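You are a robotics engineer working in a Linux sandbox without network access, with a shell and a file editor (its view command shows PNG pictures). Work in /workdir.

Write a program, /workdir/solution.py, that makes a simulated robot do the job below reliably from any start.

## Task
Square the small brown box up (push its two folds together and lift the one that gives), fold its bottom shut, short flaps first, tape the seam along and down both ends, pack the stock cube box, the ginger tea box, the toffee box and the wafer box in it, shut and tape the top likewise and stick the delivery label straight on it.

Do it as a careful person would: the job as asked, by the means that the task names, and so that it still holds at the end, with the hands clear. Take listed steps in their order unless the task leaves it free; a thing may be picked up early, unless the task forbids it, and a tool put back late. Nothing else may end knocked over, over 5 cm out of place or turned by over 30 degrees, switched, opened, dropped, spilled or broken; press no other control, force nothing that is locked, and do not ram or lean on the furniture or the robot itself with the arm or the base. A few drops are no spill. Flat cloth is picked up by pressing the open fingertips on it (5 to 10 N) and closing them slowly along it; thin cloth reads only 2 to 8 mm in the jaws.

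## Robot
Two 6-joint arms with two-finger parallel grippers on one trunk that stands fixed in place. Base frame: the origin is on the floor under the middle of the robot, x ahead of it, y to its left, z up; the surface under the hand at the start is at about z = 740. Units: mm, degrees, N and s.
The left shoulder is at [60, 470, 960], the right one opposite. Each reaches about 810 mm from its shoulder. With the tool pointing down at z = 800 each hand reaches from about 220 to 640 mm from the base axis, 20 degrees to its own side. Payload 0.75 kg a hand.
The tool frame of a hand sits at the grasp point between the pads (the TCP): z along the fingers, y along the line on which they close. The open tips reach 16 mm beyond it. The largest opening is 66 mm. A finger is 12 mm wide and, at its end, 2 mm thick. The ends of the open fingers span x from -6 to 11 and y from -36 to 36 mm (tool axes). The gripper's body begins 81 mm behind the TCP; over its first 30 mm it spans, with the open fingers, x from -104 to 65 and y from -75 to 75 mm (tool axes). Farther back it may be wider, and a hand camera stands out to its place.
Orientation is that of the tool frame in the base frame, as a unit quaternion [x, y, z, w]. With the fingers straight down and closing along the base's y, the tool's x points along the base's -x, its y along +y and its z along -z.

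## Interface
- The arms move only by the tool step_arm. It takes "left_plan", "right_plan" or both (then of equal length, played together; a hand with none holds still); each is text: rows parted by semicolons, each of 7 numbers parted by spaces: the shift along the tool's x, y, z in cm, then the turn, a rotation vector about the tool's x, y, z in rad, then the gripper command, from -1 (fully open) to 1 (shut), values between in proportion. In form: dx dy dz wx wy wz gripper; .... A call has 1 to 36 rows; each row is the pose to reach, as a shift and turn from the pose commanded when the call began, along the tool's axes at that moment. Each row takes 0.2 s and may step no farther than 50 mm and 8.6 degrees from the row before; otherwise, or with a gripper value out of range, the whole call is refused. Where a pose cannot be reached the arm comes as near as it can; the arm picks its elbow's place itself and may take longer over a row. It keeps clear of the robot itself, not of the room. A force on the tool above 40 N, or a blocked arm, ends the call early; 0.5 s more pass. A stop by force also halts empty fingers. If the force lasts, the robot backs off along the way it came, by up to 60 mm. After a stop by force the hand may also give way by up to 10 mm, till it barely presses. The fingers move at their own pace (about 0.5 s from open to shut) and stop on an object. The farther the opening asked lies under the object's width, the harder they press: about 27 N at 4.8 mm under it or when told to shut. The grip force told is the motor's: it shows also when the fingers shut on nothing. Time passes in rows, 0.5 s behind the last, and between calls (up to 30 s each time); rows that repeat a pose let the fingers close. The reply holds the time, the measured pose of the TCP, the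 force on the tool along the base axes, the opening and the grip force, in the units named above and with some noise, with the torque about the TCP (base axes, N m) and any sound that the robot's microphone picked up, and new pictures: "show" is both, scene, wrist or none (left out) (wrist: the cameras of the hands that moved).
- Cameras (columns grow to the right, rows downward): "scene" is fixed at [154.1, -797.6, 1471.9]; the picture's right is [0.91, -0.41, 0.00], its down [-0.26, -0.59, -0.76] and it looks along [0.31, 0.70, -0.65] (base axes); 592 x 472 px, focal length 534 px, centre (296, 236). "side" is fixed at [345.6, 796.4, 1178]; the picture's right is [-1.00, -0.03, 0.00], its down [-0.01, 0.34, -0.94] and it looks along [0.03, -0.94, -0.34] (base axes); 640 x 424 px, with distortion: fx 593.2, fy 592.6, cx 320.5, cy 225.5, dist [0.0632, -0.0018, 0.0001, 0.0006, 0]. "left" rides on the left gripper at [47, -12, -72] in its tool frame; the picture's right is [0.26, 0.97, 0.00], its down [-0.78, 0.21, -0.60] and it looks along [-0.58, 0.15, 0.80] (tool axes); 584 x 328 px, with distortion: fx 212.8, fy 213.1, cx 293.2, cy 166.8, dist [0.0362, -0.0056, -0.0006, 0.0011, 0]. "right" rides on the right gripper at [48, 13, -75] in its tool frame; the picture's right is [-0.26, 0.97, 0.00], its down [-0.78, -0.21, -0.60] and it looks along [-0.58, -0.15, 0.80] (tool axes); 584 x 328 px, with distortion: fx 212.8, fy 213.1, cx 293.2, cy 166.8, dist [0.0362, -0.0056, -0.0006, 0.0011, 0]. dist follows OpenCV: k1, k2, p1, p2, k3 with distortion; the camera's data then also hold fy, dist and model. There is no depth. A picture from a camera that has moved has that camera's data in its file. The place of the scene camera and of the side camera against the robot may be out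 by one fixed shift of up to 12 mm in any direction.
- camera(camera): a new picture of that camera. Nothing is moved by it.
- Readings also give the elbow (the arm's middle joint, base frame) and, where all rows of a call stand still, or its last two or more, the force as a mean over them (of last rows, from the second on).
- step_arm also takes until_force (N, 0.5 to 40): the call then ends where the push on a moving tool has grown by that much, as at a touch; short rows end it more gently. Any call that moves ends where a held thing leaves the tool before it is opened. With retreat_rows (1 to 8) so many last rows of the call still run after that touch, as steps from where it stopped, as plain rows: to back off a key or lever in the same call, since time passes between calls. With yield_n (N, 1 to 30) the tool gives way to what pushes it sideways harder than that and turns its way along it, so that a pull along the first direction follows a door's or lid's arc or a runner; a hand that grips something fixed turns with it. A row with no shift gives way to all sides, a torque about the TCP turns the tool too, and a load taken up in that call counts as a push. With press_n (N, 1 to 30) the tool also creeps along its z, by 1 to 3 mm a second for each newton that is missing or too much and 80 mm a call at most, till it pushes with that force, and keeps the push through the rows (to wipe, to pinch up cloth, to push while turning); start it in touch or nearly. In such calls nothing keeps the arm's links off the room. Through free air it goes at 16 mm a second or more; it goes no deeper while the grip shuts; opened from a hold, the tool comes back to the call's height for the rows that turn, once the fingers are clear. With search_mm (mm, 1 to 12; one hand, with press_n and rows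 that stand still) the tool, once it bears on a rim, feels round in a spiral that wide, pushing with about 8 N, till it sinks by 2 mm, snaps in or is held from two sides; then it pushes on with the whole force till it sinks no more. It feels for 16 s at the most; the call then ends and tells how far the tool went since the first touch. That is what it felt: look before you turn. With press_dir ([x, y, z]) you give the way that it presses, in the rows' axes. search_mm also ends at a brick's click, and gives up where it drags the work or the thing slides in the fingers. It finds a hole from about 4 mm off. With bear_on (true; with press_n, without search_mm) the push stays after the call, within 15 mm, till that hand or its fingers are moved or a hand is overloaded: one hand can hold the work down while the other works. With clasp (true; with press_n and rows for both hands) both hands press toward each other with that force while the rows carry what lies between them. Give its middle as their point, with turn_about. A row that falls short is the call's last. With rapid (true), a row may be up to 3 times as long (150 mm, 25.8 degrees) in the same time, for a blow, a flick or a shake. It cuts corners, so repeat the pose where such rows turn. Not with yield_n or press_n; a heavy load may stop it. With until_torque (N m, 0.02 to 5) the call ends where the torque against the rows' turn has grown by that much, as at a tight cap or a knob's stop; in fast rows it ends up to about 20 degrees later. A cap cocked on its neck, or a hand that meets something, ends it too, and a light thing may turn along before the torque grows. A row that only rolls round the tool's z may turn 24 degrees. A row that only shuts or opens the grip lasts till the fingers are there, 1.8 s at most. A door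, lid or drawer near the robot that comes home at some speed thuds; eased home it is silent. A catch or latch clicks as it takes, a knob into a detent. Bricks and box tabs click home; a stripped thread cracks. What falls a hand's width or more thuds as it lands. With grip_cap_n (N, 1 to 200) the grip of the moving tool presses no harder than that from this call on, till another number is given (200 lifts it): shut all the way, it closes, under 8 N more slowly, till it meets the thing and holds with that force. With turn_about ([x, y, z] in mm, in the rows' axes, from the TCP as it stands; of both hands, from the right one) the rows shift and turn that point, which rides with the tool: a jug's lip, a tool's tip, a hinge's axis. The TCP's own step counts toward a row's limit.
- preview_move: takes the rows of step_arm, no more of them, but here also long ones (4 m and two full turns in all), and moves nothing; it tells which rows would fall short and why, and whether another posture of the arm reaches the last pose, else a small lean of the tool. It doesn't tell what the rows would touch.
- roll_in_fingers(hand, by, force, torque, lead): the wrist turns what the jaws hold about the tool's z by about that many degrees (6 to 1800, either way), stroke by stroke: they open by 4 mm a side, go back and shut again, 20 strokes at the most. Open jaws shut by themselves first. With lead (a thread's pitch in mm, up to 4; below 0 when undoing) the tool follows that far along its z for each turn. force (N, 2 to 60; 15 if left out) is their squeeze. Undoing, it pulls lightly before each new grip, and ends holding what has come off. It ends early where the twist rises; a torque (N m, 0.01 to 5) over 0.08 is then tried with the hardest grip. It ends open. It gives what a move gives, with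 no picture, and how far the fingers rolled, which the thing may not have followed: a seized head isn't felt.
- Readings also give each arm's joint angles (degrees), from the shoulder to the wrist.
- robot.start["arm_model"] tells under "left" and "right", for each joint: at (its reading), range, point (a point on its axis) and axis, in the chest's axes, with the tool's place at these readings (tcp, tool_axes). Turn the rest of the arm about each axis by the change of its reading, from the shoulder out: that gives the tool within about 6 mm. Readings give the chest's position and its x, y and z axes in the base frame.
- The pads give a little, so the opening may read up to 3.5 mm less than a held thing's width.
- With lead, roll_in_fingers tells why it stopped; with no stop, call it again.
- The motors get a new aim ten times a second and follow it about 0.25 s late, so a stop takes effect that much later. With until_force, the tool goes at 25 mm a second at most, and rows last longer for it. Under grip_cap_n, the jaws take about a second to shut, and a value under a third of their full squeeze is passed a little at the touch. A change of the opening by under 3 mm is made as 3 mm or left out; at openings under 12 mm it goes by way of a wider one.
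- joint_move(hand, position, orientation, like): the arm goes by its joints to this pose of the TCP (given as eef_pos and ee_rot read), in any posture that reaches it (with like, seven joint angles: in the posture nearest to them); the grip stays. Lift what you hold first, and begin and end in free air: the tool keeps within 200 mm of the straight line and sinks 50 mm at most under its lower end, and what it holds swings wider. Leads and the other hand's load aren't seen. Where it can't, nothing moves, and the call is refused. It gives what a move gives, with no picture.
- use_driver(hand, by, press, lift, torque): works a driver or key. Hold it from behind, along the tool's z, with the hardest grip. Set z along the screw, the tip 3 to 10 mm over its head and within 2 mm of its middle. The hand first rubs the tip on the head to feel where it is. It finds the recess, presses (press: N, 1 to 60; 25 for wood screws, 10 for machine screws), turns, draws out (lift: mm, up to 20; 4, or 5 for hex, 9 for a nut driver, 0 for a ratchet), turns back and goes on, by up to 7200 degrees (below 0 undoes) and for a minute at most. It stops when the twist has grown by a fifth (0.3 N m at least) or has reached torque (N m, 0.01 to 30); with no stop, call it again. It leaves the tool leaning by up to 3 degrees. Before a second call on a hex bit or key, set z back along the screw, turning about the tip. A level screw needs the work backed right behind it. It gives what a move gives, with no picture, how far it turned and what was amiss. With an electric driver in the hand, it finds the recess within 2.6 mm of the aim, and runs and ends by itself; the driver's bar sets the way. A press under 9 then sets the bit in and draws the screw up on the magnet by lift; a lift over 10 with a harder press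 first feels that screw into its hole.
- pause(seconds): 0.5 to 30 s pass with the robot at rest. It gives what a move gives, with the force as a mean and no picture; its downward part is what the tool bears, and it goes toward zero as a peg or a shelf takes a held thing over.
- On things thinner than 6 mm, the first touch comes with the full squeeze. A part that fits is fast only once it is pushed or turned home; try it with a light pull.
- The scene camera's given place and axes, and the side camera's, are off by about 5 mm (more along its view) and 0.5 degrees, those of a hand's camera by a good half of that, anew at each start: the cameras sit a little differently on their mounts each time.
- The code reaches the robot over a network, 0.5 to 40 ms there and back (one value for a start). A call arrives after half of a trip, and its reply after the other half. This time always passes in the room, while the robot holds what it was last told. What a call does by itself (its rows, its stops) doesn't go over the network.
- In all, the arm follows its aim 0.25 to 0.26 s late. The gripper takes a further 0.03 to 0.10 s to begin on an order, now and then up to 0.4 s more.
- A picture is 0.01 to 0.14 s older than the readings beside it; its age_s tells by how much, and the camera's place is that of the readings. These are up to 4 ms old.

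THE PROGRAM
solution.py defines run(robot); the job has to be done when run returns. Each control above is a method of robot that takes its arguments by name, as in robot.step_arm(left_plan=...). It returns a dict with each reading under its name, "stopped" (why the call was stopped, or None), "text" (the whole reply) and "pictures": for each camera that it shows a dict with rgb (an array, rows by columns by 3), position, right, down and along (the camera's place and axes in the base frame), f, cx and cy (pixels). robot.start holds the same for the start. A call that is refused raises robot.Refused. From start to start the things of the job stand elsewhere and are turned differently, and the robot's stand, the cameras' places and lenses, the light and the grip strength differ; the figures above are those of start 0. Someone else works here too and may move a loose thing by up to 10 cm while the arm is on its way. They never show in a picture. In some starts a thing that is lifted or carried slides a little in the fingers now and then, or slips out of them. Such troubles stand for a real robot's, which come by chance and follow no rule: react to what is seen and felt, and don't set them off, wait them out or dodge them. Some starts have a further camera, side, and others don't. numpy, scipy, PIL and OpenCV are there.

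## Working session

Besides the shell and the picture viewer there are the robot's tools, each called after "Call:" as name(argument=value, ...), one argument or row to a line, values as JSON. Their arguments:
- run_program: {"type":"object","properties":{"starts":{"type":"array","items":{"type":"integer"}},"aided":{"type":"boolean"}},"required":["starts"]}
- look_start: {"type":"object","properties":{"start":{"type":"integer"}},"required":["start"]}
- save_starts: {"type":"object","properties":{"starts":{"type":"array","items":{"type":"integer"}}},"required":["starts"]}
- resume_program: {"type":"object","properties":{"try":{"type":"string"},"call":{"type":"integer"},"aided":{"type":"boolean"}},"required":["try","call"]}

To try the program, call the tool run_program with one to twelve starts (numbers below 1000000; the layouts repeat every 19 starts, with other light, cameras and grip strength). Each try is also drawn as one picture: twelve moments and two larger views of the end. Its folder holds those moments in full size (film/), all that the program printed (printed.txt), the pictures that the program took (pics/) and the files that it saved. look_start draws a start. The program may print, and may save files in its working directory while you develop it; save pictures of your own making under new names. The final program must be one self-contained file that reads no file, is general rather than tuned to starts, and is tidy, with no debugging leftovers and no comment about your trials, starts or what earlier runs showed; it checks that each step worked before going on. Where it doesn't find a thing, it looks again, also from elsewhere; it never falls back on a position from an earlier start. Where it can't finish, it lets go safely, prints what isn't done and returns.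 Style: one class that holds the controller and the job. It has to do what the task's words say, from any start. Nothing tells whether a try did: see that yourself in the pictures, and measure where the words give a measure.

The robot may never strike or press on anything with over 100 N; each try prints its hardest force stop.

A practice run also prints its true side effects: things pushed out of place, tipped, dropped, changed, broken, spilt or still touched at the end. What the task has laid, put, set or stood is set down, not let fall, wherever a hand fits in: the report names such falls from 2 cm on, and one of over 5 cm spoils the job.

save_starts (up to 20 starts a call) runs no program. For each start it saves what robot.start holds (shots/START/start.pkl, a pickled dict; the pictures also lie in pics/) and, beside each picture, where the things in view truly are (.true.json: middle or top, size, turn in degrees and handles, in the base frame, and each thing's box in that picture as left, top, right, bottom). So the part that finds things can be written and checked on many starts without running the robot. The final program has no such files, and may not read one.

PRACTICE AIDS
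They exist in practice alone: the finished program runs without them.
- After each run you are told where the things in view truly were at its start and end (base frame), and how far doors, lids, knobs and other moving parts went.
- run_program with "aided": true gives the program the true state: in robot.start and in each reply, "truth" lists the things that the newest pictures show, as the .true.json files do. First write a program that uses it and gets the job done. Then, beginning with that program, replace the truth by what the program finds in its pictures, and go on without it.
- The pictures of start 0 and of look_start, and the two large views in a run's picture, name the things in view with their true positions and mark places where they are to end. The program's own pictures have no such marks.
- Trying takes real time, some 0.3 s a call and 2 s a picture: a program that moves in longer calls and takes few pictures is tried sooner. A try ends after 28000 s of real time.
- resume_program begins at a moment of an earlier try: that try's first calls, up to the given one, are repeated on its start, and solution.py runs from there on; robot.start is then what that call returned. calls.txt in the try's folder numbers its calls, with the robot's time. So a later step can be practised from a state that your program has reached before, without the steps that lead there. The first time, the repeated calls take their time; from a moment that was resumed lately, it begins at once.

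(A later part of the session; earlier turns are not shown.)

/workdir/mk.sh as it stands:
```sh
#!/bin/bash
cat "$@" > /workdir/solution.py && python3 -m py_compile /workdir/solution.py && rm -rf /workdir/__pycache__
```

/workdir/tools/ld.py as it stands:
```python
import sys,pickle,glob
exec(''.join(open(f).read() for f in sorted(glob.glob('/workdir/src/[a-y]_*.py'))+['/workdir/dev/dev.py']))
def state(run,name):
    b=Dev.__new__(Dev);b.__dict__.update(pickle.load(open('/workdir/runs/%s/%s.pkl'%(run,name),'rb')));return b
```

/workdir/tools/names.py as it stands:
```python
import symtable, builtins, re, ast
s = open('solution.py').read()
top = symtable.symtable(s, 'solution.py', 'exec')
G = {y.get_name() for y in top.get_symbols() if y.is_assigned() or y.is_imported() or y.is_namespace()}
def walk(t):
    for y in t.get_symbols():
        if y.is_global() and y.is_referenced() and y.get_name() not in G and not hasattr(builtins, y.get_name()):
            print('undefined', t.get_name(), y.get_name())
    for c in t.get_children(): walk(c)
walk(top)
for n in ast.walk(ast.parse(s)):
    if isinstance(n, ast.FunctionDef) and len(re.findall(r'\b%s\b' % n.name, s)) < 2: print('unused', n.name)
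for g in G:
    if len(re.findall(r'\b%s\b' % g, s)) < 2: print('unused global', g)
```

```bash
cd /workdir && sed -n 1,379p src/g_job.py
```

```text
    # -------------------------------------------------------------- making the box

    def box(self):
        return box_pose(self.stance, self.known[self.stance])

    def squaring(self, x, ignore=()):
        """Both hands' ways for squaring a flat carton that lies at x, and their merit."""
        ignore = (*ignore, 'box', 'table')
        stops = [(heel / 3 + abs(slant - 30) / 2, heel, slant, side)
                 for heel in (0, 10) for slant in (30, 24, 36, 16) for side in (1, -1)]
        stop, left = self.choose('left', partial(squaring_stop, x), stops, ignore, 0)
        lifts = [(abs(y) / 10, (5.5, 4, 7)[self.setbacks % 3], y, side) for y in (0, -35, 35) for side in (1, -1)]
        lift, right = self.choose('right', partial(squaring_lift, x), lifts, ignore, OPEN)
        return {'left': stop, 'right': lift}, min(left, right)

    def standing(self, x, ignore=()):
        """The right hand's way for standing up a tube that lies at x, and its merit."""
        options = [(abs(along) / 5 + abs(abs(slant) - 20) / 8, along, slant, side)
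                   for along in (0, -25, 25) for slant in (-30, -15, 0, 15, 22, 30, 37) for side in (1, -1)]
        script = partial(standing_up, x, box_pose('inverted', self.bench - CREEP))
        return self.choose('right', script, options, (*ignore, 'box'), 50)

    def turning(self, x, filling, ignore=()):
        """Both hands' ways for turning the box over from x to where it is filled, and their merit."""
        def script(hand, turn, rolls):
            return turning_over(hand, box_pose('inverted', x), box_pose('upright', filling), turn, rolls[hand])
        options = [(abs(left - 100) / 8 + right / 3, turn, dict(left=left, right=right))
                   for turn in (1, -1) for left in (100, 75, 125, 150) for right in (0, 12)]
        return self.choose_both(script, options, (0, OPEN), ignore)

    def sliding(self, stance, x, place, ignore=()):
        """Both hands' ways for sliding the box from x to another place, and their merit."""
        def script(hand, along, pitches):
            return clasping(hand, stance, x, place, along, pitches[hand])
        options = [(abs(along) / 10 + (left + right - 18) / 4, along, dict(left=left, right=right))
                   for along in (0, -30, -60) for left in (9, 28) for right in (9, 28, 42)]
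        return self.choose_both(script, options, (OPEN, OPEN), ignore)

    def closing(self, B, ignore=()):
        """The left hand's way for holding the long flaps down, and its merit."""
        options = [((turn - 38) / 1.5, side, turn) for side in (1, -1) for turn in (38, 46, 54)]
        return self.choose('left', partial(holding_long, B), options, ('box', *ignore), OPEN)

    def folding_right(self, stance, x, flap, skew=0, ignore=()):
        script = partial(folding, box_pose(stance, x), hinge(flap, 0, skew), flap in (NEAR, FAR))
        slants = (0, -8, -16, -24, -32) if flap == RIGHT else (0, 8, -8)
        options = [(abs(slant) / 2, side, slant) for side in (1, -1) for slant in slants]
        return self.choose('right', script, options, ('box', *ignore), 0)

    def folding_left(self, stance, x, skew=0, ignore=()):
        script = partial(folding_level, box_pose(stance, x), hinge(LEFT, 0, skew))
        options = [(0, -10, 0), (5, -12, 7), (10, -20, 14), (15, -30, 20), (20, -45, 26)]
        return self.choose('left', script, options, ('box', *ignore), OPEN)

    def course(self, stance, x, grip, ignore=()):
        """The tool's way when it tapes a box that stands at x, and its merit."""
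        way = [taping(box_pose(stance, x), *step) @ grip
               for steps in taping_steps(stance, grip).values() for step in steps]
        return way, self.rate('right', way, ('box', 'tape gun', *ignore), 22, *gun_load(grip))[0]

    def sealing(self, stance, x, ignore=()):
        """The merits of the ways that tape a box at x, and that hold and fold its long flaps."""
        yield self.course(stance, x, gun_grip(11), ignore)[1]
        yield self.closing(box_pose(stance, x), ignore)[1] - 3
        yield self.folding_right(stance, x, RIGHT, 0, ignore)[1]
        yield self.folding_left(stance, x, 0, ignore)[1]

    def choose_places(self):
        """Chooses where the box is shut and where it is filled."""
        def for_filling(x):
            yield min(2 * gap(footprint(x), fixed), (x[0] - self.table[0]) / 2 - 25)
            yield self.turning(x, x, GOODS)[1] + 14

        def for_shutting(x):
            yield 2 * min(gap(footprint(x), fixed), gap(footprint(x - CREEP), fixed))
            yield (x[0] - self.table[0]) / 2 - 27
            yield from (merit + 11 for stance in ('upright', 'inverted') for merit in self.sealing(stance, x, GOODS))
            yield self.sliding('upright', self.filling, x, GOODS)[1] + 12
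            yield self.sliding('inverted', x, self.filling, GOODS)[1] + 12
        fixed = self.obstacles(('box', 'stand', 'shoulders', *GOODS))
        shifts = [(np.linalg.norm(shift) / 8, FILLING + shift)
                  for shift in itertools.product((0, -15, 15, 30), range(0, 91, 15), (0, 6, -6))]
        (self.filling,), _ = self.best(shifts, lambda x: least(for_filling(x)))
        shifts = [(np.linalg.norm(np.multiply(shift, [1, .7, 2])) / 10, BENCH + shift)
                  for shift in itertools.product((0, 10, -10, 20, 30), (0, -20, -40, -60, 20), (0, -3, -6, 3))]
        (self.bench,), _ = self.best(shifts, lambda x: least(for_shutting(x)))

    def choose_drag(self):
        """Where to press on the flat carton and how to draw it so that it can be squared and stood up.

        If no single pull does that, it is drawn toward the place that suits best.
        """
        def clearances(x, pull):
            yield 3 * (apply(lying(x), [[-140, -127, 0], [180, -127, 0]])[:, 0].min() - STAND - 8 * pull.any())
            if pull.any():
                yield 3 * (gap(flat_solids(x)[0], fixed) - min(room, 20)) + 30
                yield 3 * (x[0] - min(flat[0], self.table[0] + 105)) + 30

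        def merits(along, pull):
            x = dragged(flat, along, pull)
            yield from clearances(x, pull)
            yield self.standing(squared(x), GOODS)[1] + 6
            yield self.squaring(x, GOODS)[1] + (2 if pull.any() else 8)

        def nearness(along, pull):
            x = dragged(flat, along, pull)
            return min(0, *clearances(x, pull)) - np.linalg.norm((x - SQUARING) * [1, 1, 5]) / 4
        fixed, flat = self.obstacles(('box', 'stand', 'shoulders', *GOODS)), self.known['flat']
        room = gap(flat_solids(flat)[0], fixed)
        drags = [(4 + far / 20, along, rot(UP, toward) @ EX * far)
                 for along in (-130, 0, 130) for far in (40, 70, 100) for toward in range(0, 360, 45)]
        drag, merit = self.best([(0, 0, 0 * EX)] + drags, lambda *o: least(merits(*o)))
        return drag if merit > -12 else self.best(drags, nearness)[0]

    def make_room(self, place):
        """Moves the goods that are hard to grip, or in the way of box or left hand if it is squared at this place.

        After a setback it makes do with less room.
        """
        def free(name, x, margin):
            (solid,), margin = goods_solids(name, x), margin - 5 * self.setbacks
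            return gap(solid, areas) > margin and all((block_distance(c, solid) - r).min() > margin for c, r in lanes)

        def cleared(name):
            return any(self.shift_goods(name, [x for x in self.free_spots(name) if free(name, x, margin)])
                       for margin in (22, 12))
        areas = [footprint(self.bench - CREEP, 10), footprint(self.filling, 45), footprint(self.filling + 120 * EX, 45)]
        areas += flat_solids(place) if np.abs(place - self.known['flat']).max() > 1 else []
        plans = [self.squaring(place), self.sliding('upright', self.filling, self.bench, GOODS),
                 *[self.turning(x, self.filling, GOODS) for x in (self.bench, self.filling)]]
        paths = [self.rate('left', ways['left'], ('box', 'table', *GOODS), 0)[1] for ways, _ in plans]
        lanes = [self.balls('left', path, 0) for path in paths if path is not None]
        for name in sorted(GOODS, key=lambda name: -self.known[name][1]):
            self.draw_goods(name, partial(free, name, margin=18))
            if not (free(name, self.known[name], 9) or cleared(name)):
                if not (self.shift_goods(name, self.free_spots(name)) and cleared(name)):
                    raise RuntimeError('there is no free spot for the %s' % name)

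    def lay_out(self):
        """Clears the work place, and draws the flat carton to where both hands get at it."""
        self.choose_places()
        for _ in range(6):
            flat = self.see('right', 'flat')
            along, pull = self.choose_drag()
            self.make_room(dragged(flat, along, pull))
            if not pull.any():
                return
            self.drag('box', apply(lying(flat), [along, 0, 14]), pull, (0, 60, -60), 11)

    def square(self):
        """Pushes the flat carton's two folds together, lifts the right one as it gives, and bends the tube square."""
        self.lay_out()
        ways, _ = self.squaring(self.see('right', 'flat'))
        (stop, lift), inward = ways.values(), -lying(self.known['flat'])[:3, 0]
        self.together(ways, (0, OPEN), ('box', 'table'))
        if not self.unmoved('right', 'flat'):
            raise RuntimeError('the box has been moved')
        self.both(ways, 1, 1, 8)
        for harder in range(0, 21, 3):
            self.move({'right': shifted(lift[2], harder * inward)}, mm=3)
            if np.dot(self.reading['right_contact_force'], inward + UP / 3) < -13:
                break
        self.move({'right': [shifted(T, harder * share * inward) for T, share in zip(lift[3:7], (1, 1, .7, .3))]}, mm=4)
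        self.move({'right': lift[7:9]}, mm=8)
        self.move({'left': stop[2:5], 'right': lift[8:11]}, mm=6)
        self.move({'right': lift[11]}, mm=5)
        if self.pressing('right', -UP) < 2:
            raise RuntimeError('the fold has not risen')
        self.move({'left': stop[5:]}, mm=15)
        self.move({'right': lift[12:]}, mm=8)
        self.note('tube', squared(self.known['flat']))
        tube, views = self.see('right', 'tube'), [self.picture('right')]
        flat = self.search(views, flat_model, [self.known['flat']], [20, 20, 10])
        if abs(tube[3]) > 30 or self.cover(views, flat_model(flat)) > self.cover(views, THINGS['tube']['model'](tube)):
            self.note('flat', flat)
            raise RuntimeError('the box has sprung back')

    def stand_up(self):
        """Stands the tube on its top flaps, so that its bottom is up."""
        way, _ = self.standing(self.known['tube'])
        self.opening['right'] = OPEN
        self.park('left')
        self.reach('right', way, ('box',))
        self.move({'right': way[1]}, mm=12)
        if not 1 < self.jaws('right', 0) < 12:
            self.jaws('right', OPEN)
            raise RuntimeError('the fingers missed the flap')
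        self.move({'right': way[2:6]}, mm=12, deg=4)
        self.jaws('right', 50)
        self.move({'right': way[6]})
        self.note('inverted', np.r_[self.bench - CREEP, .7 * self.known['tube'][3], np.zeros(4)])
        self.see('right', 'inverted')

    def turn_over(self):
        """Turns the box over between both hands. Squeezing any harder, the left arm could not lift it."""
        if self.turning(self.see('right', 'inverted'), self.filling)[1] < 3:
            self.slide(self.filling)
        ways, _ = self.turning(self.known['inverted'], self.filling)
        self.together(ways, (0, OPEN))
        self.both(ways, 1, 1, 12)
        self.settle(*SIDE)
        for slack in (3, 1.5, 0):
            self.move({hand: back(way[2], slack) for hand, way in ways.items()}, mm=4)
            if np.linalg.norm(self.reading['left_contact_force']) > 20:
                break
        ways = {hand: [*way[:3], back(way[3], slack), *way[4:]] for hand, way in ways.items()}
        for first, last, mm in ((3, 16, 12), (17, 17, 5), (18, 19, 8)):
            self.both(ways, first, last, mm)
        self.note('inverted', np.r_[self.filling, self.known['inverted'][3:]])
        if self.taped(0, looks=1):
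            raise RuntimeError('the box has not turned over')
        self.note('upright', np.r_[self.filling, np.zeros(5)])

    def clasp(self, place):
        """Slides the box to a place between both hands, and tells whether they could get at it."""
        ways, merit = self.sliding(self.stance, self.known[self.stance], place)
        if merit > WORST:
            self.together(ways, (OPEN, OPEN))
            self.both(ways, 1, 1, 12)
            self.settle(*SIDE)
            self.both(ways, 2, 2, 4)
            self.both(ways, 3, 6, 7)
            self.note(self.stance, np.r_[place, self.known[self.stance][3:]])
        return merit > WORST

    def push(self, aside, turn):
        """Pushes the box to the left with the right hand, and tells whether that could get at it."""
        x = self.known[self.stance]
        place = np.r_[apply(lying(x), aside * EY)[:2], x[2] + turn, x[3:]]
        script = partial(clasping, 'right', self.stance, x, place, 0)
        way, merit = self.choose('right', script, [(0, 9), (5, 28), (8, 42)], ('box',), OPEN)
        if merit > WORST:
            self.opening['right'] = OPEN
            self.reach('right', way, ('box',))
            self.move({'right': way[1:]}, mm=7)
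            self.note(self.stance, place)
        return merit > WORST

    def tow(self, far):
        """Draws the box along its seam with the right hand, and tells whether that could get at it."""
        x = self.known[self.stance]
        script = partial(towing, self.box(), hinge(RIGHT, x[4 + RIGHT], x[3]), far)
        options = [(abs(slant) / 4, slant, side) for slant in (0, 15, -15) for side in (1, -1)]
        way, merit = self.choose('right', script, options, ('box',), 50)
        if merit > WORST:
            self.opening['right'] = 50
            self.reach('right', way, ('box',))
            self.move({'right': way[1]}, mm=12)
            self.jaws('right', 0)
            self.move({'right': way[2]}, mm=6)
            self.jaws('right', 50)
            self.move({'right': way[3]})
            self.note(self.stance, np.r_[apply(lying(x), far * EX)[:2], x[2:]])
        return merit > WORST

    def slide(self, place, within=18):
        """Brings the standing box to a place between both hands, which have to turn farther than it does.

        They hardly take it along its seam: that way it is towed, as long as a long flap stands.
        If it stands too far right for the left hand, the right one pushes it over.
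        """
        slack = 0
        for _ in range(5):
            x = self.known[self.stance]
            ahead, aside = (place - x[:3])[:2] @ lying(x)[:2, :2] * [x[4 + RIGHT] < 20, 1]
            across = max(abs(aside), 2.5 * abs(x[2] - place[2]))
            if max(abs(ahead), across) < within:
                return
            aim = place + [0, 0, slack * np.clip((place[2] - x[2]) / 3, -1, 1)]
            if abs(ahead) > across and self.tow(ahead):
                self.see('right', self.stance)
            elif self.clasp(aim):
                slack = min(abs(aim[2] - self.see('right', self.stance)[2]), 14)
            elif aside > within and self.push(aside, np.clip(place[2] - x[2], -aside / 5, aside / 5)):
                self.see('right', self.stance)
            else:
                return

    def bend_long_flaps(self, script, rest):
        """Bends both long flaps so that they rest at some angle. Only the left one shows in the box's outline."""
        options = [(0, 0), (8, -25), (16, -50)]
        ways, _ = self.choose_both(lambda hand, along: script(hand, self.box(), along), options, (OPEN, OPEN))
        self.together(ways, (OPEN, OPEN))
        self.both(ways, 1, 99, 7)
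        before = self.known['upright'][4 + LEFT]
        self.note_flaps({LEFT: rest, RIGHT: rest})
        self.see('right', 'upright', otherwise={LEFT: before})

    # -------------------------------------------------------------- packing

    def next_goods(self):
        """The first of the goods still to be packed that lies, or can be laid, where the right hand can take it."""
        for name in GOODS:
            if name not in self.packed.values():
                if self.handy(name, self.known[name]) > GOOD or \
                        self.shift_goods(name, [x for x in self.free_spots(name) if self.handy(name, x) > GOOD]):
                    return name
        raise RuntimeError('the right hand cannot get at the goods')

    def pack(self, count):
        """Packs one more of the goods, unless there are so many in the box."""
        def way_in(column, row, tilt, turn):
            end = packing(self.box(), half, column, row, tilt) @ pose(R=rot(UP, turn)) @ grip
            return [shifted(end, self.box()[:3, :3] @ [-x * column, -y * row, z])
                    for x, y, z in ((10, 25, 200), (2, 2, 35), (0, 0, 2))]
        if len(self.packed) >= count:
            return
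        self.see('right', 'upright')
        for farther in (5, 11):
            angle = self.known['upright'][4 + LEFT]
            if angle > -6:
                self.bend_long_flaps(partial(spreading, start=np.clip(angle, 0, 5) + farther), -25)
        name = self.next_goods()
        grip = self.lift_goods('right', name, PACKING_GRIPS)
        half = goods_solids(name, self.known[name])[0][1]
        options = [(abs(tilt - 15) / 2 - row + 40 * (column * (GOODS[name][1][2] - 35) < 0), column, row, tilt, turn)
                   for column, row in itertools.product((1, -1), repeat=2) if (column, row) not in self.packed
                   for tilt in (12, 15, 18, 21) for turn in (0, 180)]
        opening = min(2 * half[1] + 9, OPEN)
        (column, row, *rest), _ = self.best(options, lambda *o: self.rate('right', way_in(*o), ('table',), opening)[0])
        self.put('right', way_in(column, row, *rest), opening, 'upright')
        self.note(name, [*self.at('right')[:2, 3], *self.known[name][2:]])
        if not len(self.in_box(name)):
            self.dropped[name] = 'right'
            raise RuntimeError('the %s is not in the box' % name)
        self.packed[column, row] = name
        del self.solids[name]

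    def in_box(self, name):
        """The points in the box at which the right camera sees one of the goods. Shaded blue looks like the table."""
        grid = np.mgrid[-95:96:10, -55:56:10, -12:-11].reshape(3, -1).T
        colours = GOODS[name][0].replace('blue', 'blue table')
        found = grid[self.shows(self.picture('right'), apply(self.box(), grid), colours)]
        return found if len(found) > 6 else found[:0]

    def find_fallen(self):
        """Looks for whatever has slipped out of a hand: goods in the box and on the table, then the gun."""
        for name in set(self.dropped) & set(GOODS):
            inside = []
            if self.stance == 'upright':
                above = self.viewpoints('right', self.box()[:3, 3], (250, 330), (0, 12), ('box', name), below=0)
                self.go_to_any('right', above)
                inside = self.in_box(name)
            if len(inside):
                free = [place for place in itertools.product((1, -1), repeat=2) if place not in self.packed]
                self.packed[max(free, key=inside.mean(0)[:2].dot)] = name
                del self.solids[name]
            else:
                self.see(self.dropped[name], name)
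            del self.dropped[name]
        if self.dropped:
            self.find_gun()

    # -------------------------------------------------------------- shutting and taping

    def fold(self, flap):
        """Folds an upper flap with the right hand, which stays on it, and gives that hand's way."""
        x = self.known[self.stance]
        way, _ = self.folding_right(self.stance, x, flap, 0 if flap == RIGHT else x[3])
        self.opening['right'] = 0
        self.reach('right', way, ('box',))
        self.move({'right': way[1]}, mm=15)
        self.move({'right': way[2:]}, mm=7)
        return way

    def note_flaps(self, angles):
        self.note(self.stance, with_flaps(self.known[self.stance], angles))

    def fold_short_flaps(self):
        """Folds each short flap past level. If it pushes the box away instead, it is folded again after the other."""
        lowest = self.known[self.stance][[4 + LEFT, 4 + RIGHT]].min()
        if lowest < -12:
            self.bend_long_flaps(partial(raising, start=lowest), 5)
        for flap in (NEAR, FAR, NEAR, FAR):
            if self.known[self.stance][4 + flap] < 52:
                self.slide(self.bench - CREEP * (self.known[self.stance][3] > 7), 24)
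                before, way = self.box(), self.fold(flap)
                self.move({'right': [way[-3], shifted(way[-3], 100 * UP)]})
```

```bash
cd /workdir && cat tools/tapesheet.py; python3 tools/tapesheet.py 107; ls view/tape_107*
```

```text
"""contact sheet: the tape checks (bottom, top) and the last look at the label, from the pictures that a try took"""
import sys, glob, json, numpy as np, cv2
def row(d):
    shots = [(p, json.load(open(p[:-3] + 'json'))) for p in sorted(glob.glob(d + '/pics/*_right.png'))]
    out = []
    # a tape check has its target 22 degrees below the axis, 180..280 mm off; seam checks aim at the top's height
    def target(c, z):
        v = np.cos(np.radians(22)) * np.array(c['along']) + np.sin(np.radians(22)) * np.array(c['down'])
        s = (z - c['position'][2]) / v[2]
        return np.array(c['position']) + s * v, s
    end = len(shots) - 2
    for top in (846, 920):
        found = None
        for k in range(end):
            for n in (1, 2, 3):
                for m in (1, 2, 3):
                    if k + n + m >= len(shots): continue
                    (a, sa), (b, sb), (c, sc) = target(shots[k][1], top - 21.5), target(shots[k + n][1], top), target(shots[k + n + m][1], top - 21.5)
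                    if all(140 < s < 330 for s in (sa, sb, sc)) and 150 < a[0] - c[0] < 260 and np.linalg.norm((a + c) / 2 - b) < 60 and np.linalg.norm(b[:2] - [355, -120]) < 80:
                        if found is None or k > found[0]: found = (k, k + n, k + n + m)
        out = ([cv2.imread(shots[k][0])[110:, 130:460] for k in found] if found else [np.zeros((218, 330, 3), np.uint8)] * 3) + out
        end = found[0] - 25 if found else end
    out.append(cv2.imread(shots[-1][0])[:218, 130:460])
    im = np.hstack([cv2.resize(o, (260, 172), interpolation=cv2.INTER_AREA) for o in out])
    cv2.putText(im, d.split('start')[1], (2, 16), 0, .6, (0, 255, 255), 2)
    return im
dirs = [d for d in sorted(glob.glob('runs/%s_start*' % sys.argv[1])) if len(sys.argv) < 3 or d.split('start')[1] in sys.argv[2:]]
for i in range(0, len(dirs), 6):
    cv2.imwrite('view/tape_%s_%d.png' % (sys.argv[1], i // 6), np.vstack([row(d) for d in dirs[i:i + 6]]))
view/tape_107_0.png
view/tape_107_1.png
```

View /workdir/view/tape_107_0.png

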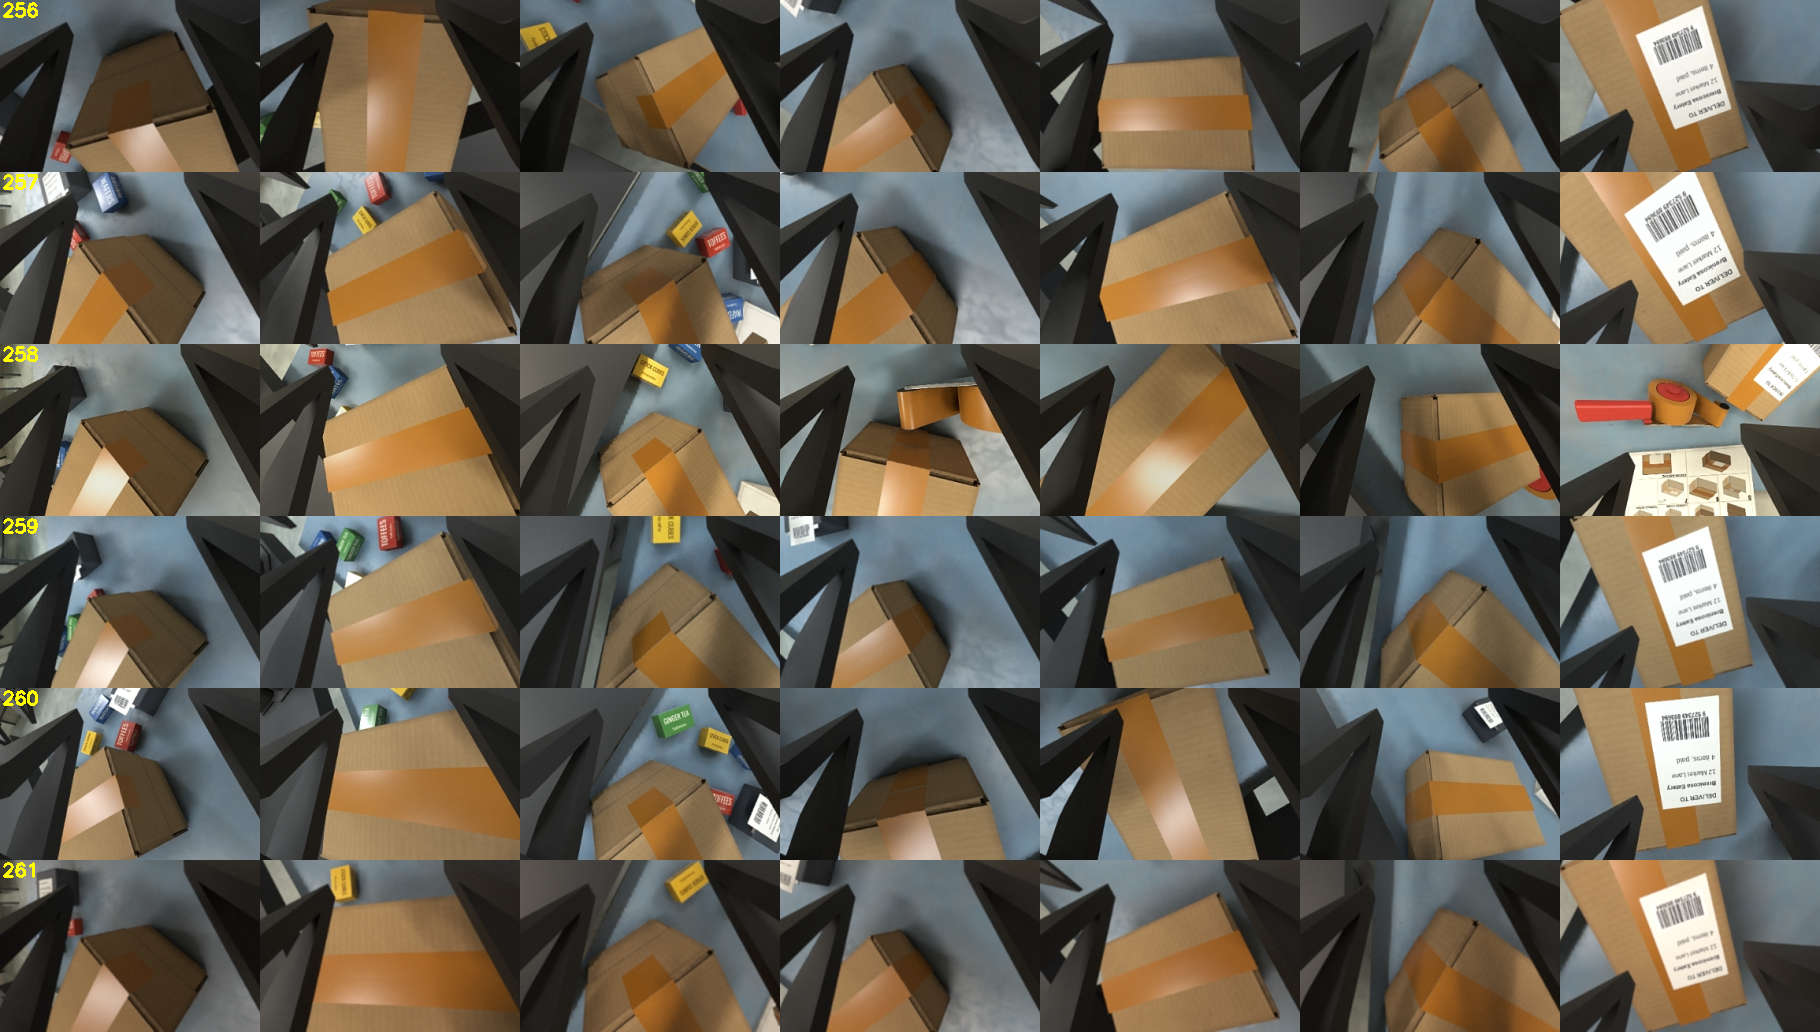

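```bash
cd /workdir && ./lg 107_start256 146 161 | cut -c1-220; sed -n '/^def taping(/,/^def label_grip/p' src/b_ways.py
```

```text
146 reach/travel:1099 R [468 -309 1146] e[2 2 -8] F[4 1 -3] w21.7 red t [461 -312 1099] y107 t91
147 reach/travel:1099 R [484 -275 1162] e[2 1 -6] F[-3 0 -4] w21.7 red t [472 -267 1117] y115 t91
148 reach/travel:1099 R [608 -274 1010] e[-1 1 -4] F[-5 0 -3] w21.7 red t [580 -265 971] y146 t90
150 tape/roll:2122 R [605 -286 947] e[-1 -2 -5] F[-4 0 -3] w21.7 phi 150 t90 roller [131 -12 17] fk [135 -3 14] box [-4 -10 0]
151 roll_on/roll:2122 R [593 -282 947] e[6 -11 -5] F[12 -4 -6] w22.0 phi 147 t90 roller [123 -11 9] fk [124 0 10] box [-4 -10 0]
> 151 heard: rip
152 roll_on/roll:2122 R [599 -284 959] e[3 -6 -9] F[5 -3 -8] w23.2 phi 151 t90 roller [124 -12 33] fk [121 0 48] box [-4 -10 0]
> 152 heard: rip
153 tape/roll:2122 R [509 -219 1105] e[1 1 -8] F[5 1 -3] w21.7 phi 109 t90 roller [99 -9 74] fk [105 0 73] box [-3 -10 0]
> 153 heard: rip
155 land/roll:2122 R [432 -170 1112] e[1 -1 11] F[5 0 7] w21.7 phi 97 t90 roller [44 -10 67] fk [54 6 63] box [-3 -10 0]
> 155 heard: rip, rip
156 seal/tape:2175 L [415 -78 934] e[3 -8 41] F[4 -4 24] w65.7
157 tape/roll:2122 R [303 -92 1108] e[-3 -2 7] F[0 -1 1] w22.0 phi 98 t90 roller [-94 -10 66] fk [-100 0 60] box [-3 -10 0]
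> 157 heard: rip, rip, rip, rip
158 tape/roll:2122 R [146 -5 1078] e[2 0 -4] F[1 -4 -4] w22.0 phi 50 t93 roller [-135 -14 51] fk [-126 0 54] box [-3 -10 0]
> 158 heard: rip
159 tape/roll:2122 R [87 55 974] e[1 -1 -2] F[1 -4 -2] w22.0 phi 9 t90 roller [-136 -14 48] fk [-129 -1 55] box [-3 -10 0]
161 roll_on/roll:2122 R [95 49 964] e[-10 4 -3] F[-6 7 -7] w23.2 phi 13 t91 roller [-131 -10 25] fk [-119 3 49] box [-3 -10 0]
> 161 heard: rip
def taping(B, x, z, slope, askew=0, heel=0):
    """The gun's pose with its roller at x, z on the seam and its length sloping by so many degrees."""
    R = rot(EX, -heel) @ axes(-EY, x=EX * cos(slope) - UP * sin(slope)) @ rot(EY, askew)
    return B @ pose([x, 1, z] - R @ ROLLER, R)


def taping_steps(stance, grip):
    """The roller's steps: to the far end, up it, over the edge, along the seam, round, down the near end, cutting, off.

    The jaws bear little twist, so on each end the gun points at the wall as nearly as table and stand allow.
    The more slanted the grip, the more askew the gun has to go round, or the wrist would come straight.
    """
    askew = max(0, math.degrees(math.asin(grip[0, 2])) - 7)
    first, last = ((5, 0, 0), (7, 0, 0)) if stance == 'inverted' else ((11, 0, 12), (17, 0, 14))
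    return dict(come=[(136, 70, 146), (134, 20, 150)],
                up=[(131, 20, 150), (111, 20, 150), (111, 58, 157)],
                over=[(112, 86, 140), (105, 80, 108)],
                start=[(104, 77, 100), (97, 66, 97), (94, 51, 94), (56, 51, 94)],
                along=[(-92, 51, 94, max(0, askew - 9))],
                round=[(-108, 58, 94, max(askew / 2, askew - 5)), *[(-128, 66, a, askew) for a in (84, 70, 56)],
                       (-127, 65, 28), (-129, 62, *first)],
                down=[(-129, 53, *first), (-108, 53, *first), (-108, 20, *last)],
                cut=[(-113, 14, 44), (-112, 5, 56, askew / 3)],
                off=[(-141, 7, 56, askew / 3), (-150, 50, 56, askew / 3)])


def clasping(hand, stance, x, place, along, pitch):
    """An open hand lies against a long wall, its large camera up, and goes with the box from x to another place."""
    B, E, z = box_pose(stance, x), box_pose(stance, place), 36 if stance == 'upright' else -30
    steps = [(B, 35, 25), (B, 10, 0), (B, -2, 0), (pose(E[:3, 3], between(B, E, .3)[:3, :3]), -2, 0),
             (E, -2, 0), (E, 14, 0), (E, 34, 60)]
    return [F @ tip([along, SIDE[hand] * (78.5 + away), z + up], axes(lean(-SIDE[hand] * EY, 90 - pitch), x=-UP))
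            for F, away, up in steps]


def towing(B, flap, far, slant, side):
    """The right hand pinches a standing long flap and draws the box along its seam by it."""
    grip = B @ flap @ tip([0, 0, 45], axes(lean(EY, slant), y=side * EX))
    end = shifted(grip, far * B[:3, 0])
    return [back(grip, 75), grip, end, back(end, 75)]


def turning_over(hand, B, E, turn, roll):
    """A hand's part in turning the box over from B to E: the spread right one turns it, the shut left is a pivot."""
    def at(F, angle, away):
        point, inward = [0, SIDE[hand] * (78.5 + away), -22], -SIDE[hand] * EY
        R = axes(lean(inward, 90 - 9 * cos(angle)), x=rot(EY, -turn * roll) @ UP) if hand == 'right' else \
            rot(EY, -turn * angle) @ axes(lean(inward, 82), x=rot(EY, turn * (angle - roll)) @ -UP)
        return F @ pose(R=rot(EY, turn * angle)) @ tip(point, R)
    high = [pose([*between(B, E, .5)[:2, 3], 942], between(B, E, .6 + k / 30)[:3, :3]) for k in range(13)]
    return [at(B, 0, away) for away in (28, 8, -6.5)] + [at(F, 15 * k, -6.5) for k, F in enumerate(high)] \
        + [at(shifted(E, z * UP), 180, away) for z, away in ((20, -6.5), (0, -6.5), (0, 12), (45, 34))]


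def spreading(hand, B, along, start):
    """An open hand hooks over a long flap that leans inward by start at most, and bends it outward."""
    inward = -SIDE[hand] * EY
    hook, R = along * EX + 14 * lean(inward, 68) + 6 * lean(inward, 158), axes(lean(inward, 50), x=-UP)
    steps = [(start, 40), (start, 4), (start - 5, -6), (-20, -6), (-40, -4), (-58, -3), (-35, 5), (-20, 50)]
    return [B @ tip(apply(hinge(2 - SIDE[hand], a), [0, 0, 77]) + hook + z * UP, R) for a, z in steps]


def raising(hand, B, along, start):
    """An open hand pushes a long flap that leans out by start nearly upright: farther, it would bar the short ones."""
    R = axes(lean(-SIDE[hand] * EY, 70 - abs(along) / 2), x=-UP)
    return [B @ tip(apply(hinge(2 - SIDE[hand], a), [-away, 0, 55]) + along * EX, R)
            for a, away in ((start - 5, 30), (start, 4), (-8, 4), (9, 4), (-12, 35))]


def packing(B, half, column, row, tilt):
    """The pose of one of the goods as it touches the box's floor, tipped on its inner edge."""
    edge = pose([52.5 * column, row * (68 - 2 * half[1]), -45], rot(EX, row * tilt))
    return B @ edge @ pose([0, row * half[1], half[2]])


def label_grip(turn, side, slant):
```

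```bash
cd /workdir && python3 tools/names.py; awk 'length>120' src/*.py; time python3 tools/dry4.py 2>&1 | tail -25
```

```text
unused run
unused __init__
unused global run
0 t1115 n368 p72 cpu28 | bench [355 -130 -34]; drag 130 [-28 28]->[466 -245 -54]; tof->[463 40]; slide-turn_over
1 t1061 n337 p67 cpu21 | bench [355 -130 -34]; slide-turn_over
2 t1197 n397 p77 cpu26 | bench [355 -130 -34]; drag -130 [0 100]->[368 -175 -107]; gin->[265 80]; l sto[-12 9 1]; sto->[400 160]; r waf[490 -17 -96 0 12 28 -1]; l waf[-24 17 -1]; waf->[490 240]; slide-turn_over
3 t1095 n352 p69 cpu25 | bench [355 -130 -34]; fill [355 -220 0]; slide-turn_over; l sto[12 -9 -1]
4 t1117 n357 p69 cpu29 | bench [345 -130 -37]; fill [370 -205 0]; slide-turn_over
5 t1125 n364 p71 cpu26 | bench [355 -130 -34]; fill [355 -220 0]; sto->[490 240]; slide-turn_over
6 t1170 n384 p74 cpu27 | bench [355 -130 -37]; drag 130 [100 0]->[374 -252 -92]; sto->[445 160]; tof->[490 280]; slide-turn_over
7 t1109 n362 p71 cpu22 | bench [355 -130 -34]; sto->[355 120]; slide-turn_over
8 t1157 n383 p75 cpu23 | bench [355 -130 -34]; l tof[0 9 1]; tof->[490 280]; sto->[400 120]; slide-turn_over; slide-peel
9 t1079 n347 p69 cpu20 | bench [355 -130 -34]; sto->[288 80]; slide-turn_over
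10 t1053 n333 p67 cpu21 | bench [355 -130 -34]; fill [370 -220 0]; slide-turn_over
11 t1121 n370 p73 cpu44 | bench [355 -130 -34]; fill [355 -175 -6]; drag 130 [49 -49]->[391 -209 -91]; gin->[490 320]; r tap[376 -496 3 0 0 0 180]; slide-turn_over
12 t1055 n336 p67 cpu20 | bench [355 -130 -34]; fill [370 -220 0]; sto->[265 80]; slide-turn_over
13 t1121 n366 p72 cpu24 | bench [355 -130 -34]; drag -130 [-71 71]->[347 -242 -95]; tof->[490 0]; sto->[400 120]; slide-turn_over
14 t1061 n344 p68 cpu39 | fill [355 -220 -6]; take_gun:2131 r m-1(e19 c28); l tof[24 9 -1]
15 t1125 n368 p72 cpu22 | bench [355 -130 -34]; fill [370 -220 0]; drag -130 [70 0]->[338 -267 -85]; sto->[265 80]; tof->[490 120]; slide-turn_over
16 t1196 n387 p75 cpu59 | bench [385 -130 -34]; fill [400 -235 6]; waf->[383 200]; r sto[533 33 -9 0 -24 23 -1]; slide-line_up; slide-turn_over; put:1464 r m3(e5 c2); take_gun:2131 r m0(e13 c9)
17 t1119 n368 p72 cpu24 | bench [355 -130 -34]; drag -130 [-71 71]->[373 -147 -111]; tof->[310 240]; sto->[490 280]; slide-turn_over
18 t1038 n333 p67 cpu17 | bench [355 -130 -34]; sto->[328 80]; slide-turn_over
real	4m33.234s
user	8m47.181s
sys	0m0.753s
```

```bash
cd /workdir && cp -r src bak/src110 && ./mk.sh src/*.py && cp solution.py bak/final110.py && grep -nE "truth|open\(|pickle|import " solution.py; wc solution.py
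```

```text
5:import itertools
6:import math
7:import re
8:from functools import partial
10:import cv2
11:import numpy as np
12:from scipy.ndimage import map_coordinates
13:from scipy.optimize import minimize
14:from scipy.spatial.transform import Rotation
  2402  16308 127529 solution.py
```

Call:
run_program(
  starts=[266,267,268,269,270,271,272,273,274,275,276,277],
)

```text
start 266: the program ran to its end; ended at 1406 s after 514 calls; force stops 0; side effects: none; picture: runs/110_start266/film.png
truly, at the start (base frame, mm): small brown box middle [446.0, -216.0, 742.0], turned -52.0 degrees; stock cube box middle [340.0, 80.0, 755.0], turned -7.0 degrees; small brown box inside top [411.0, -243.0, 818.0], turned -52.0 degrees; ginger tea box middle [362.0, 188.0, 760.0], turned -79.0 degrees; toffee box middle [470.0, 8.0, 756.0], turned 137.0 degrees; wafer box middle [443.0, 196.0, 759.0], turned -95.0 degrees; delivery label middle [559.0, 233.0, 815.0], turned -60.0 degrees; small brown box left wall middle [425.0, -188.0, 748.0], turned to 2.0 degrees (shut 90.0, open 0.0); small brown box left bottom flap middle [357.0, -240.0, 748.0], turned to 0.0 degrees (shut 90.0, open 0.0); small brown box front bottom flap middle [376.0, -270.0, 742.0], turned to 0.0 degrees (shut 90.0, open 0.0); small brown box left top flap middle [492.0, -136.0, 748.0], turned to 0.0 degrees (shut 90.0, open 0.0); small brown box front top flap middle [516.0, -161.0, 742.0], turned to 0.0 degrees (shut 90.0, open 0.0); small brown box back wall middle [538.0, -334.0, 751.0], turned to 178.0 degrees (shut 90.0, open 0.0); small brown box back bottom flap middle [468.0, -389.0, 751.0], turned to 0.0 degrees (shut 90.0, open 0.0); small brown box back top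 flap middle [608.0, -280.0, 751.0], turned to 0.0 degrees (shut 90.0, open 0.0); small brown box right bottom flap middle [492.0, -414.0, 744.0], turned to -0.0 degrees (shut 90.0, open 0.0)
truly, at the end (base frame, mm): small brown box middle [404.0, -46.0, 792.0], turned -34.0 degrees; stock cube box middle [340.0, -44.0, 762.0], turned 146.0 degrees; small brown box inside top [361.0, -110.0, 748.0], turned -34.0 degrees; ginger tea box middle [428.0, -97.0, 767.0], turned -31.0 degrees; toffee box middle [298.0, -113.0, 763.0], turned -34.0 degrees; wafer box middle [382.0, -171.0, 766.0], turned -36.0 degrees; delivery label middle [373.0, -89.0, 845.0], turned -124.0 degrees; small brown box back top flap middle [340.0, -142.0, 843.0], turned to 90.2 degrees (shut 90.0, open 0.0); small brown box back wall middle [319.0, -174.0, 792.0], turned to 90.1 degrees (shut 90.0, open 0.0); small brown box right top flap middle [423.0, -150.0, 839.0], turned to 90.0 degrees (shut 90.0, open 0.0); red tape gun middle [506.0, -569.0, 769.0], turned 14.0 degrees; small brown box right wall middle [454.0, -172.0, 792.0], turned to 89.9 degrees (shut 90.0, open 0.0)
truly, parts that move: small brown box left wall turns from 90 (shut) to 0 (open) degrees: 2 at the start, 2 to 90.3 on the way, 89.9 at the end; small brown box left bottom flap turns from 90 (shut) to 0 (open) degrees: 0 at the start, 0 to 129.5 on the way, 89.7 at the end; small brown box front bottom flap turns from 90 (shut) to 0 (open) degrees: 0 at the start, -1.3 to 90.3 on the way, 90 at the end; small brown box left top flap turns from 90 (shut) to 0 (open) degrees: 0 at the start, 0 to 126.8 on the way, 90 at the end; small brown box front top flap turns from 90 (shut) to 0 (open) degrees: 0 at the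 start, -24.3 to 90.3 on the way, 90.3 at the end; small brown box back wall turns from 90 (shut) to 0 (open) degrees: 178 at the start, 89.7 to 178 on the way, 90.1 at the end; small brown box back bottom flap turns from 90 (shut) to 0 (open) degrees: 0 at the start, -11.8 to 90.3 on the way, 90 at the end; small brown box back top flap turns from 90 (shut) to 0 (open) degrees: 0 at the start, -24.8 to 90.3 on the way, 90.2 at the end
The box is packed, taped and labelled.

start 267: the program ran to its end; ended at 1842 s after 874 calls; force stops 0; side effects: none; picture: runs/110_start267/film.png
truly, at the start (base frame, mm): stock cube box middle [301.0, 81.0, 755.0], turned 11.0 degrees; small brown box inside top [327.0, -147.0, 818.0], turned -64.0 degrees; ginger tea box middle [289.0, 215.0, 760.0], turned 27.0 degrees; toffee box middle [429.0, 60.0, 756.0], turned 164.0 degrees; wafer box middle [425.0, 203.0, 759.0], turned 168.0 degrees; delivery label middle [573.0, 167.0, 815.0], turned -78.0 degrees; label feeder middle [598.0, 172.0, 777.0], turned -78.0 degrees; small brown box left top flap middle [429.0, -60.0, 748.0], turned to 0.0 degrees (shut 90.0, open 0.0); small brown box left bottom flap middle [276.0, -133.0, 748.0], turned to 0.0 degrees (shut 90.0, open 0.0); small brown box left wall middle [352.0, -96.0, 748.0], turned to 2.0 degrees (shut 90.0, open 0.0); small brown box front bottom flap middle [288.0, -166.0, 742.0], turned to 0.0 degrees (shut 90.0, open 0.0); small brown box front top flap middle [448.0, -90.0, 742.0], turned to 0.0 degrees (shut 90.0, open 0.0); small brown box back bottom flap middle [352.0, -302.0, 751.0], turned to 0.0 degrees (shut 90.0, open 0.0); small brown box back wall middle [432.0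, -263.0, 751.0], turned to 178.0 degrees (shut 90.0, open 0.0); small brown box right bottom flap middle [371.0, -332.0, 744.0], turned to -0.0 degrees (shut 90.0, open 0.0); small brown box back top flap middle [513.0, -225.0, 751.0], turned to 0.0 degrees (shut 90.0, open 0.0)
truly, at the end (base frame, mm): small brown box middle [377.0, -160.0, 792.0], turned -1.0 degrees; stock cube box middle [327.0, -197.0, 762.0], turned -179.0 degrees; small brown box inside top [376.0, -237.0, 748.0], turned -1.0 degrees; ginger tea box middle [428.0, -278.0, 767.0], turned 179.0 degrees; toffee box middle [325.0, -280.0, 763.0], turned 180.0 degrees; wafer box middle [427.0, -199.0, 766.0], turned -1.0 degrees; delivery label middle [573.0, 167.0, 815.0], turned -78.0 degrees; small brown box back top flap middle [377.0, -329.0, 878.0], turned to -23.5 degrees (shut 90.0, open 0.0); small brown box left top flap middle [265.0, -236.0, 877.0], turned to -0.0 degrees (shut 90.0, open 0.0); small brown box back wall middle [377.0, -314.0, 792.0], turned to 90.9 degrees (shut 90.0, open 0.0); small brown box right top flap middle [489.0, -238.0, 877.0], turned to 0.0 degrees (shut 90.0, open 0.0); small brown box left wall middle [265.0, -236.0, 792.0], turned to 89.1 degrees (shut 90.0, open 0.0); red tape gun middle [446.0, -519.0, 769.0], turned 26.0 degrees; small brown box front top flap middle [377.0, -147.0, 879.0], turned to -19.7 degrees (shut 90.0, open 0.0); small brown box back bottom flap middle [378.0, -276.0, 742.0], turned to 90.2 degrees (shut 90.0, open 0.0); small brown box left bottom flap middle [303.0, -236.0, 746.0], turned to 89.9 degrees (shut 90.0, open 0.0)
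truly, parts that move: small brown box left top flap turns from 90 (shut) to 0 (open) degrees: 0 at the start, 0 to 0 on the way, -0 at the end; small brown box left bottom flap turns from 90 (shut) to 0 (open) degrees: 0 at the start, 0 to 117.6 on the way, 89.9 at the end; small brown box left wall turns from 90 (shut) to 0 (open) degrees: 2 at the start, 2 to 94.2 on the way, 89.1 at the end; small brown box front bottom flap turns from 90 (shut) to 0 (open) degrees: 0 at the start, -1.5 to 90.3 on the way, 90.2 at the end; small brown box front top flap turns from 90 (shut) to 0 (open) degrees: 0 at the start, -19.7 to 1.4 on the way, -19.7 at the end; small brown box back bottom flap turns from 90 (shut) to 0 (open) degrees: 0 at the start, -10 to 90.3 on the way, 90.2 at the end; small brown box back wall turns from 90 (shut) to 0 (open) degrees: 178 at the start, 85.8 to 178 on the way, 90.9 at the end; small brown box right bottom flap turns from 90 (shut) to 0 (open) degrees: -0 at the start, -0 to 119.5 on the way, 89.9 at the end
Could not shut and tape its bottom: the long flap has jammed on a short one.
Could not pack 4 of the goods: a move was stopped in row 8 (left hand): the held thing left the tool; the commanded pose is now the measured one.
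Could not pack 4 of the goods: the wafer box is not in the box.
Could not find what has fallen: the wafer box is not to be seen.
Could not find what has fallen: the wafer box is not to be seen.
Could not find what has fallen: the wafer box is not to be seen.
Could not find what has fallen: the wafer box is not to be seen.
Could not pack 4 of the goods: the wafer box is not to be seen.
Could not find what has fallen: the wafer box is not to be seen.
Could not find what has fallen: the wafer box is not to be seen.
Could not find what has fallen: the wafer box is not to be seen.
Could not find what has fallen: the wafer box is not to be seen.
Could not pack 4 of the goods: the wafer box is not to be seen.
Could not find what has fallen: the wafer box is not to be seen.
Could not find what has fallen: the wafer box is not to be seen.
Could not find what has fallen: the wafer box is not to be seen.
Could not find what has fallen: the wafer box is not to be seen.
Could not pack 4 of the goods: the wafer box is not to be seen.
Could not find what has fallen: the wafer box is not to be seen.
Could not find what has fallen: the wafer box is not to be seen.
Could not find what has fallen: the wafer box is not to be seen.
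Could not find what has fallen: the wafer box is not to be seen.
Could not find what has fallen: the wafer box is not to be seen.
Could not find what has fallen: the wafer box is not to be seen.
Could not find what has fallen: the wafer box is not to be seen.
Could not find what has fallen: the wafer box is not to be seen.
Not done: pack 4 of the goods, shut and tape the top, stick the label on, pick up the fallen wafer box.

start 268: the program ran to its end; ended at 2552 s after 910 calls; force stops 0; side effects: none; picture: runs/110_start268/film.png
truly, at the start (base frame, mm): stock cube box middle [398.0, -23.0, 755.0], turned -160.0 degrees; small brown box inside top [344.0, -186.0, 818.0], turned -112.0 degrees; ginger tea box middle [384.0, 144.0, 760.0], turned -175.0 degrees; toffee box middle [347.0, 271.0, 756.0], turned 96.0 degrees; wafer box middle [610.0, -57.0, 759.0], turned -71.0 degrees; delivery label middle [572.0, 94.0, 815.0], turned -84.0 degrees; small brown box left wall middle [399.0, -170.0, 748.0], turned to 2.0 degrees (shut 90.0, open 0.0); small brown box left bottom flap middle [320.0, -138.0, 748.0], turned to 0.0 degrees (shut 90.0, open 0.0); small brown box front bottom flap middle [303.0, -169.0, 742.0], turned to 0.0 degrees (shut 90.0, open 0.0); small brown box left top flap middle [478.0, -201.0, 748.0], turned to 0.0 degrees (shut 90.0, open 0.0); small brown box front top flap middle [468.0, -235.0, 742.0], turned to 0.0 degrees (shut 90.0, open 0.0); small brown box back wall middle [330.0, -341.0, 751.0], turned to 178.0 degrees (shut 90.0, open 0.0); small brown box back bottom flap middle [247.0, -308.0, 751.0], turned to 0.0 degrees (shut 90.0, open 0.0); small brown box back top flap middle [412.0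, -374.0, 751.0], turned to 0.0 degrees (shut 90.0, open 0.0); small brown box right bottom flap middle [238.0, -342.0, 744.0], turned to -0.0 degrees (shut 90.0, open 0.0)
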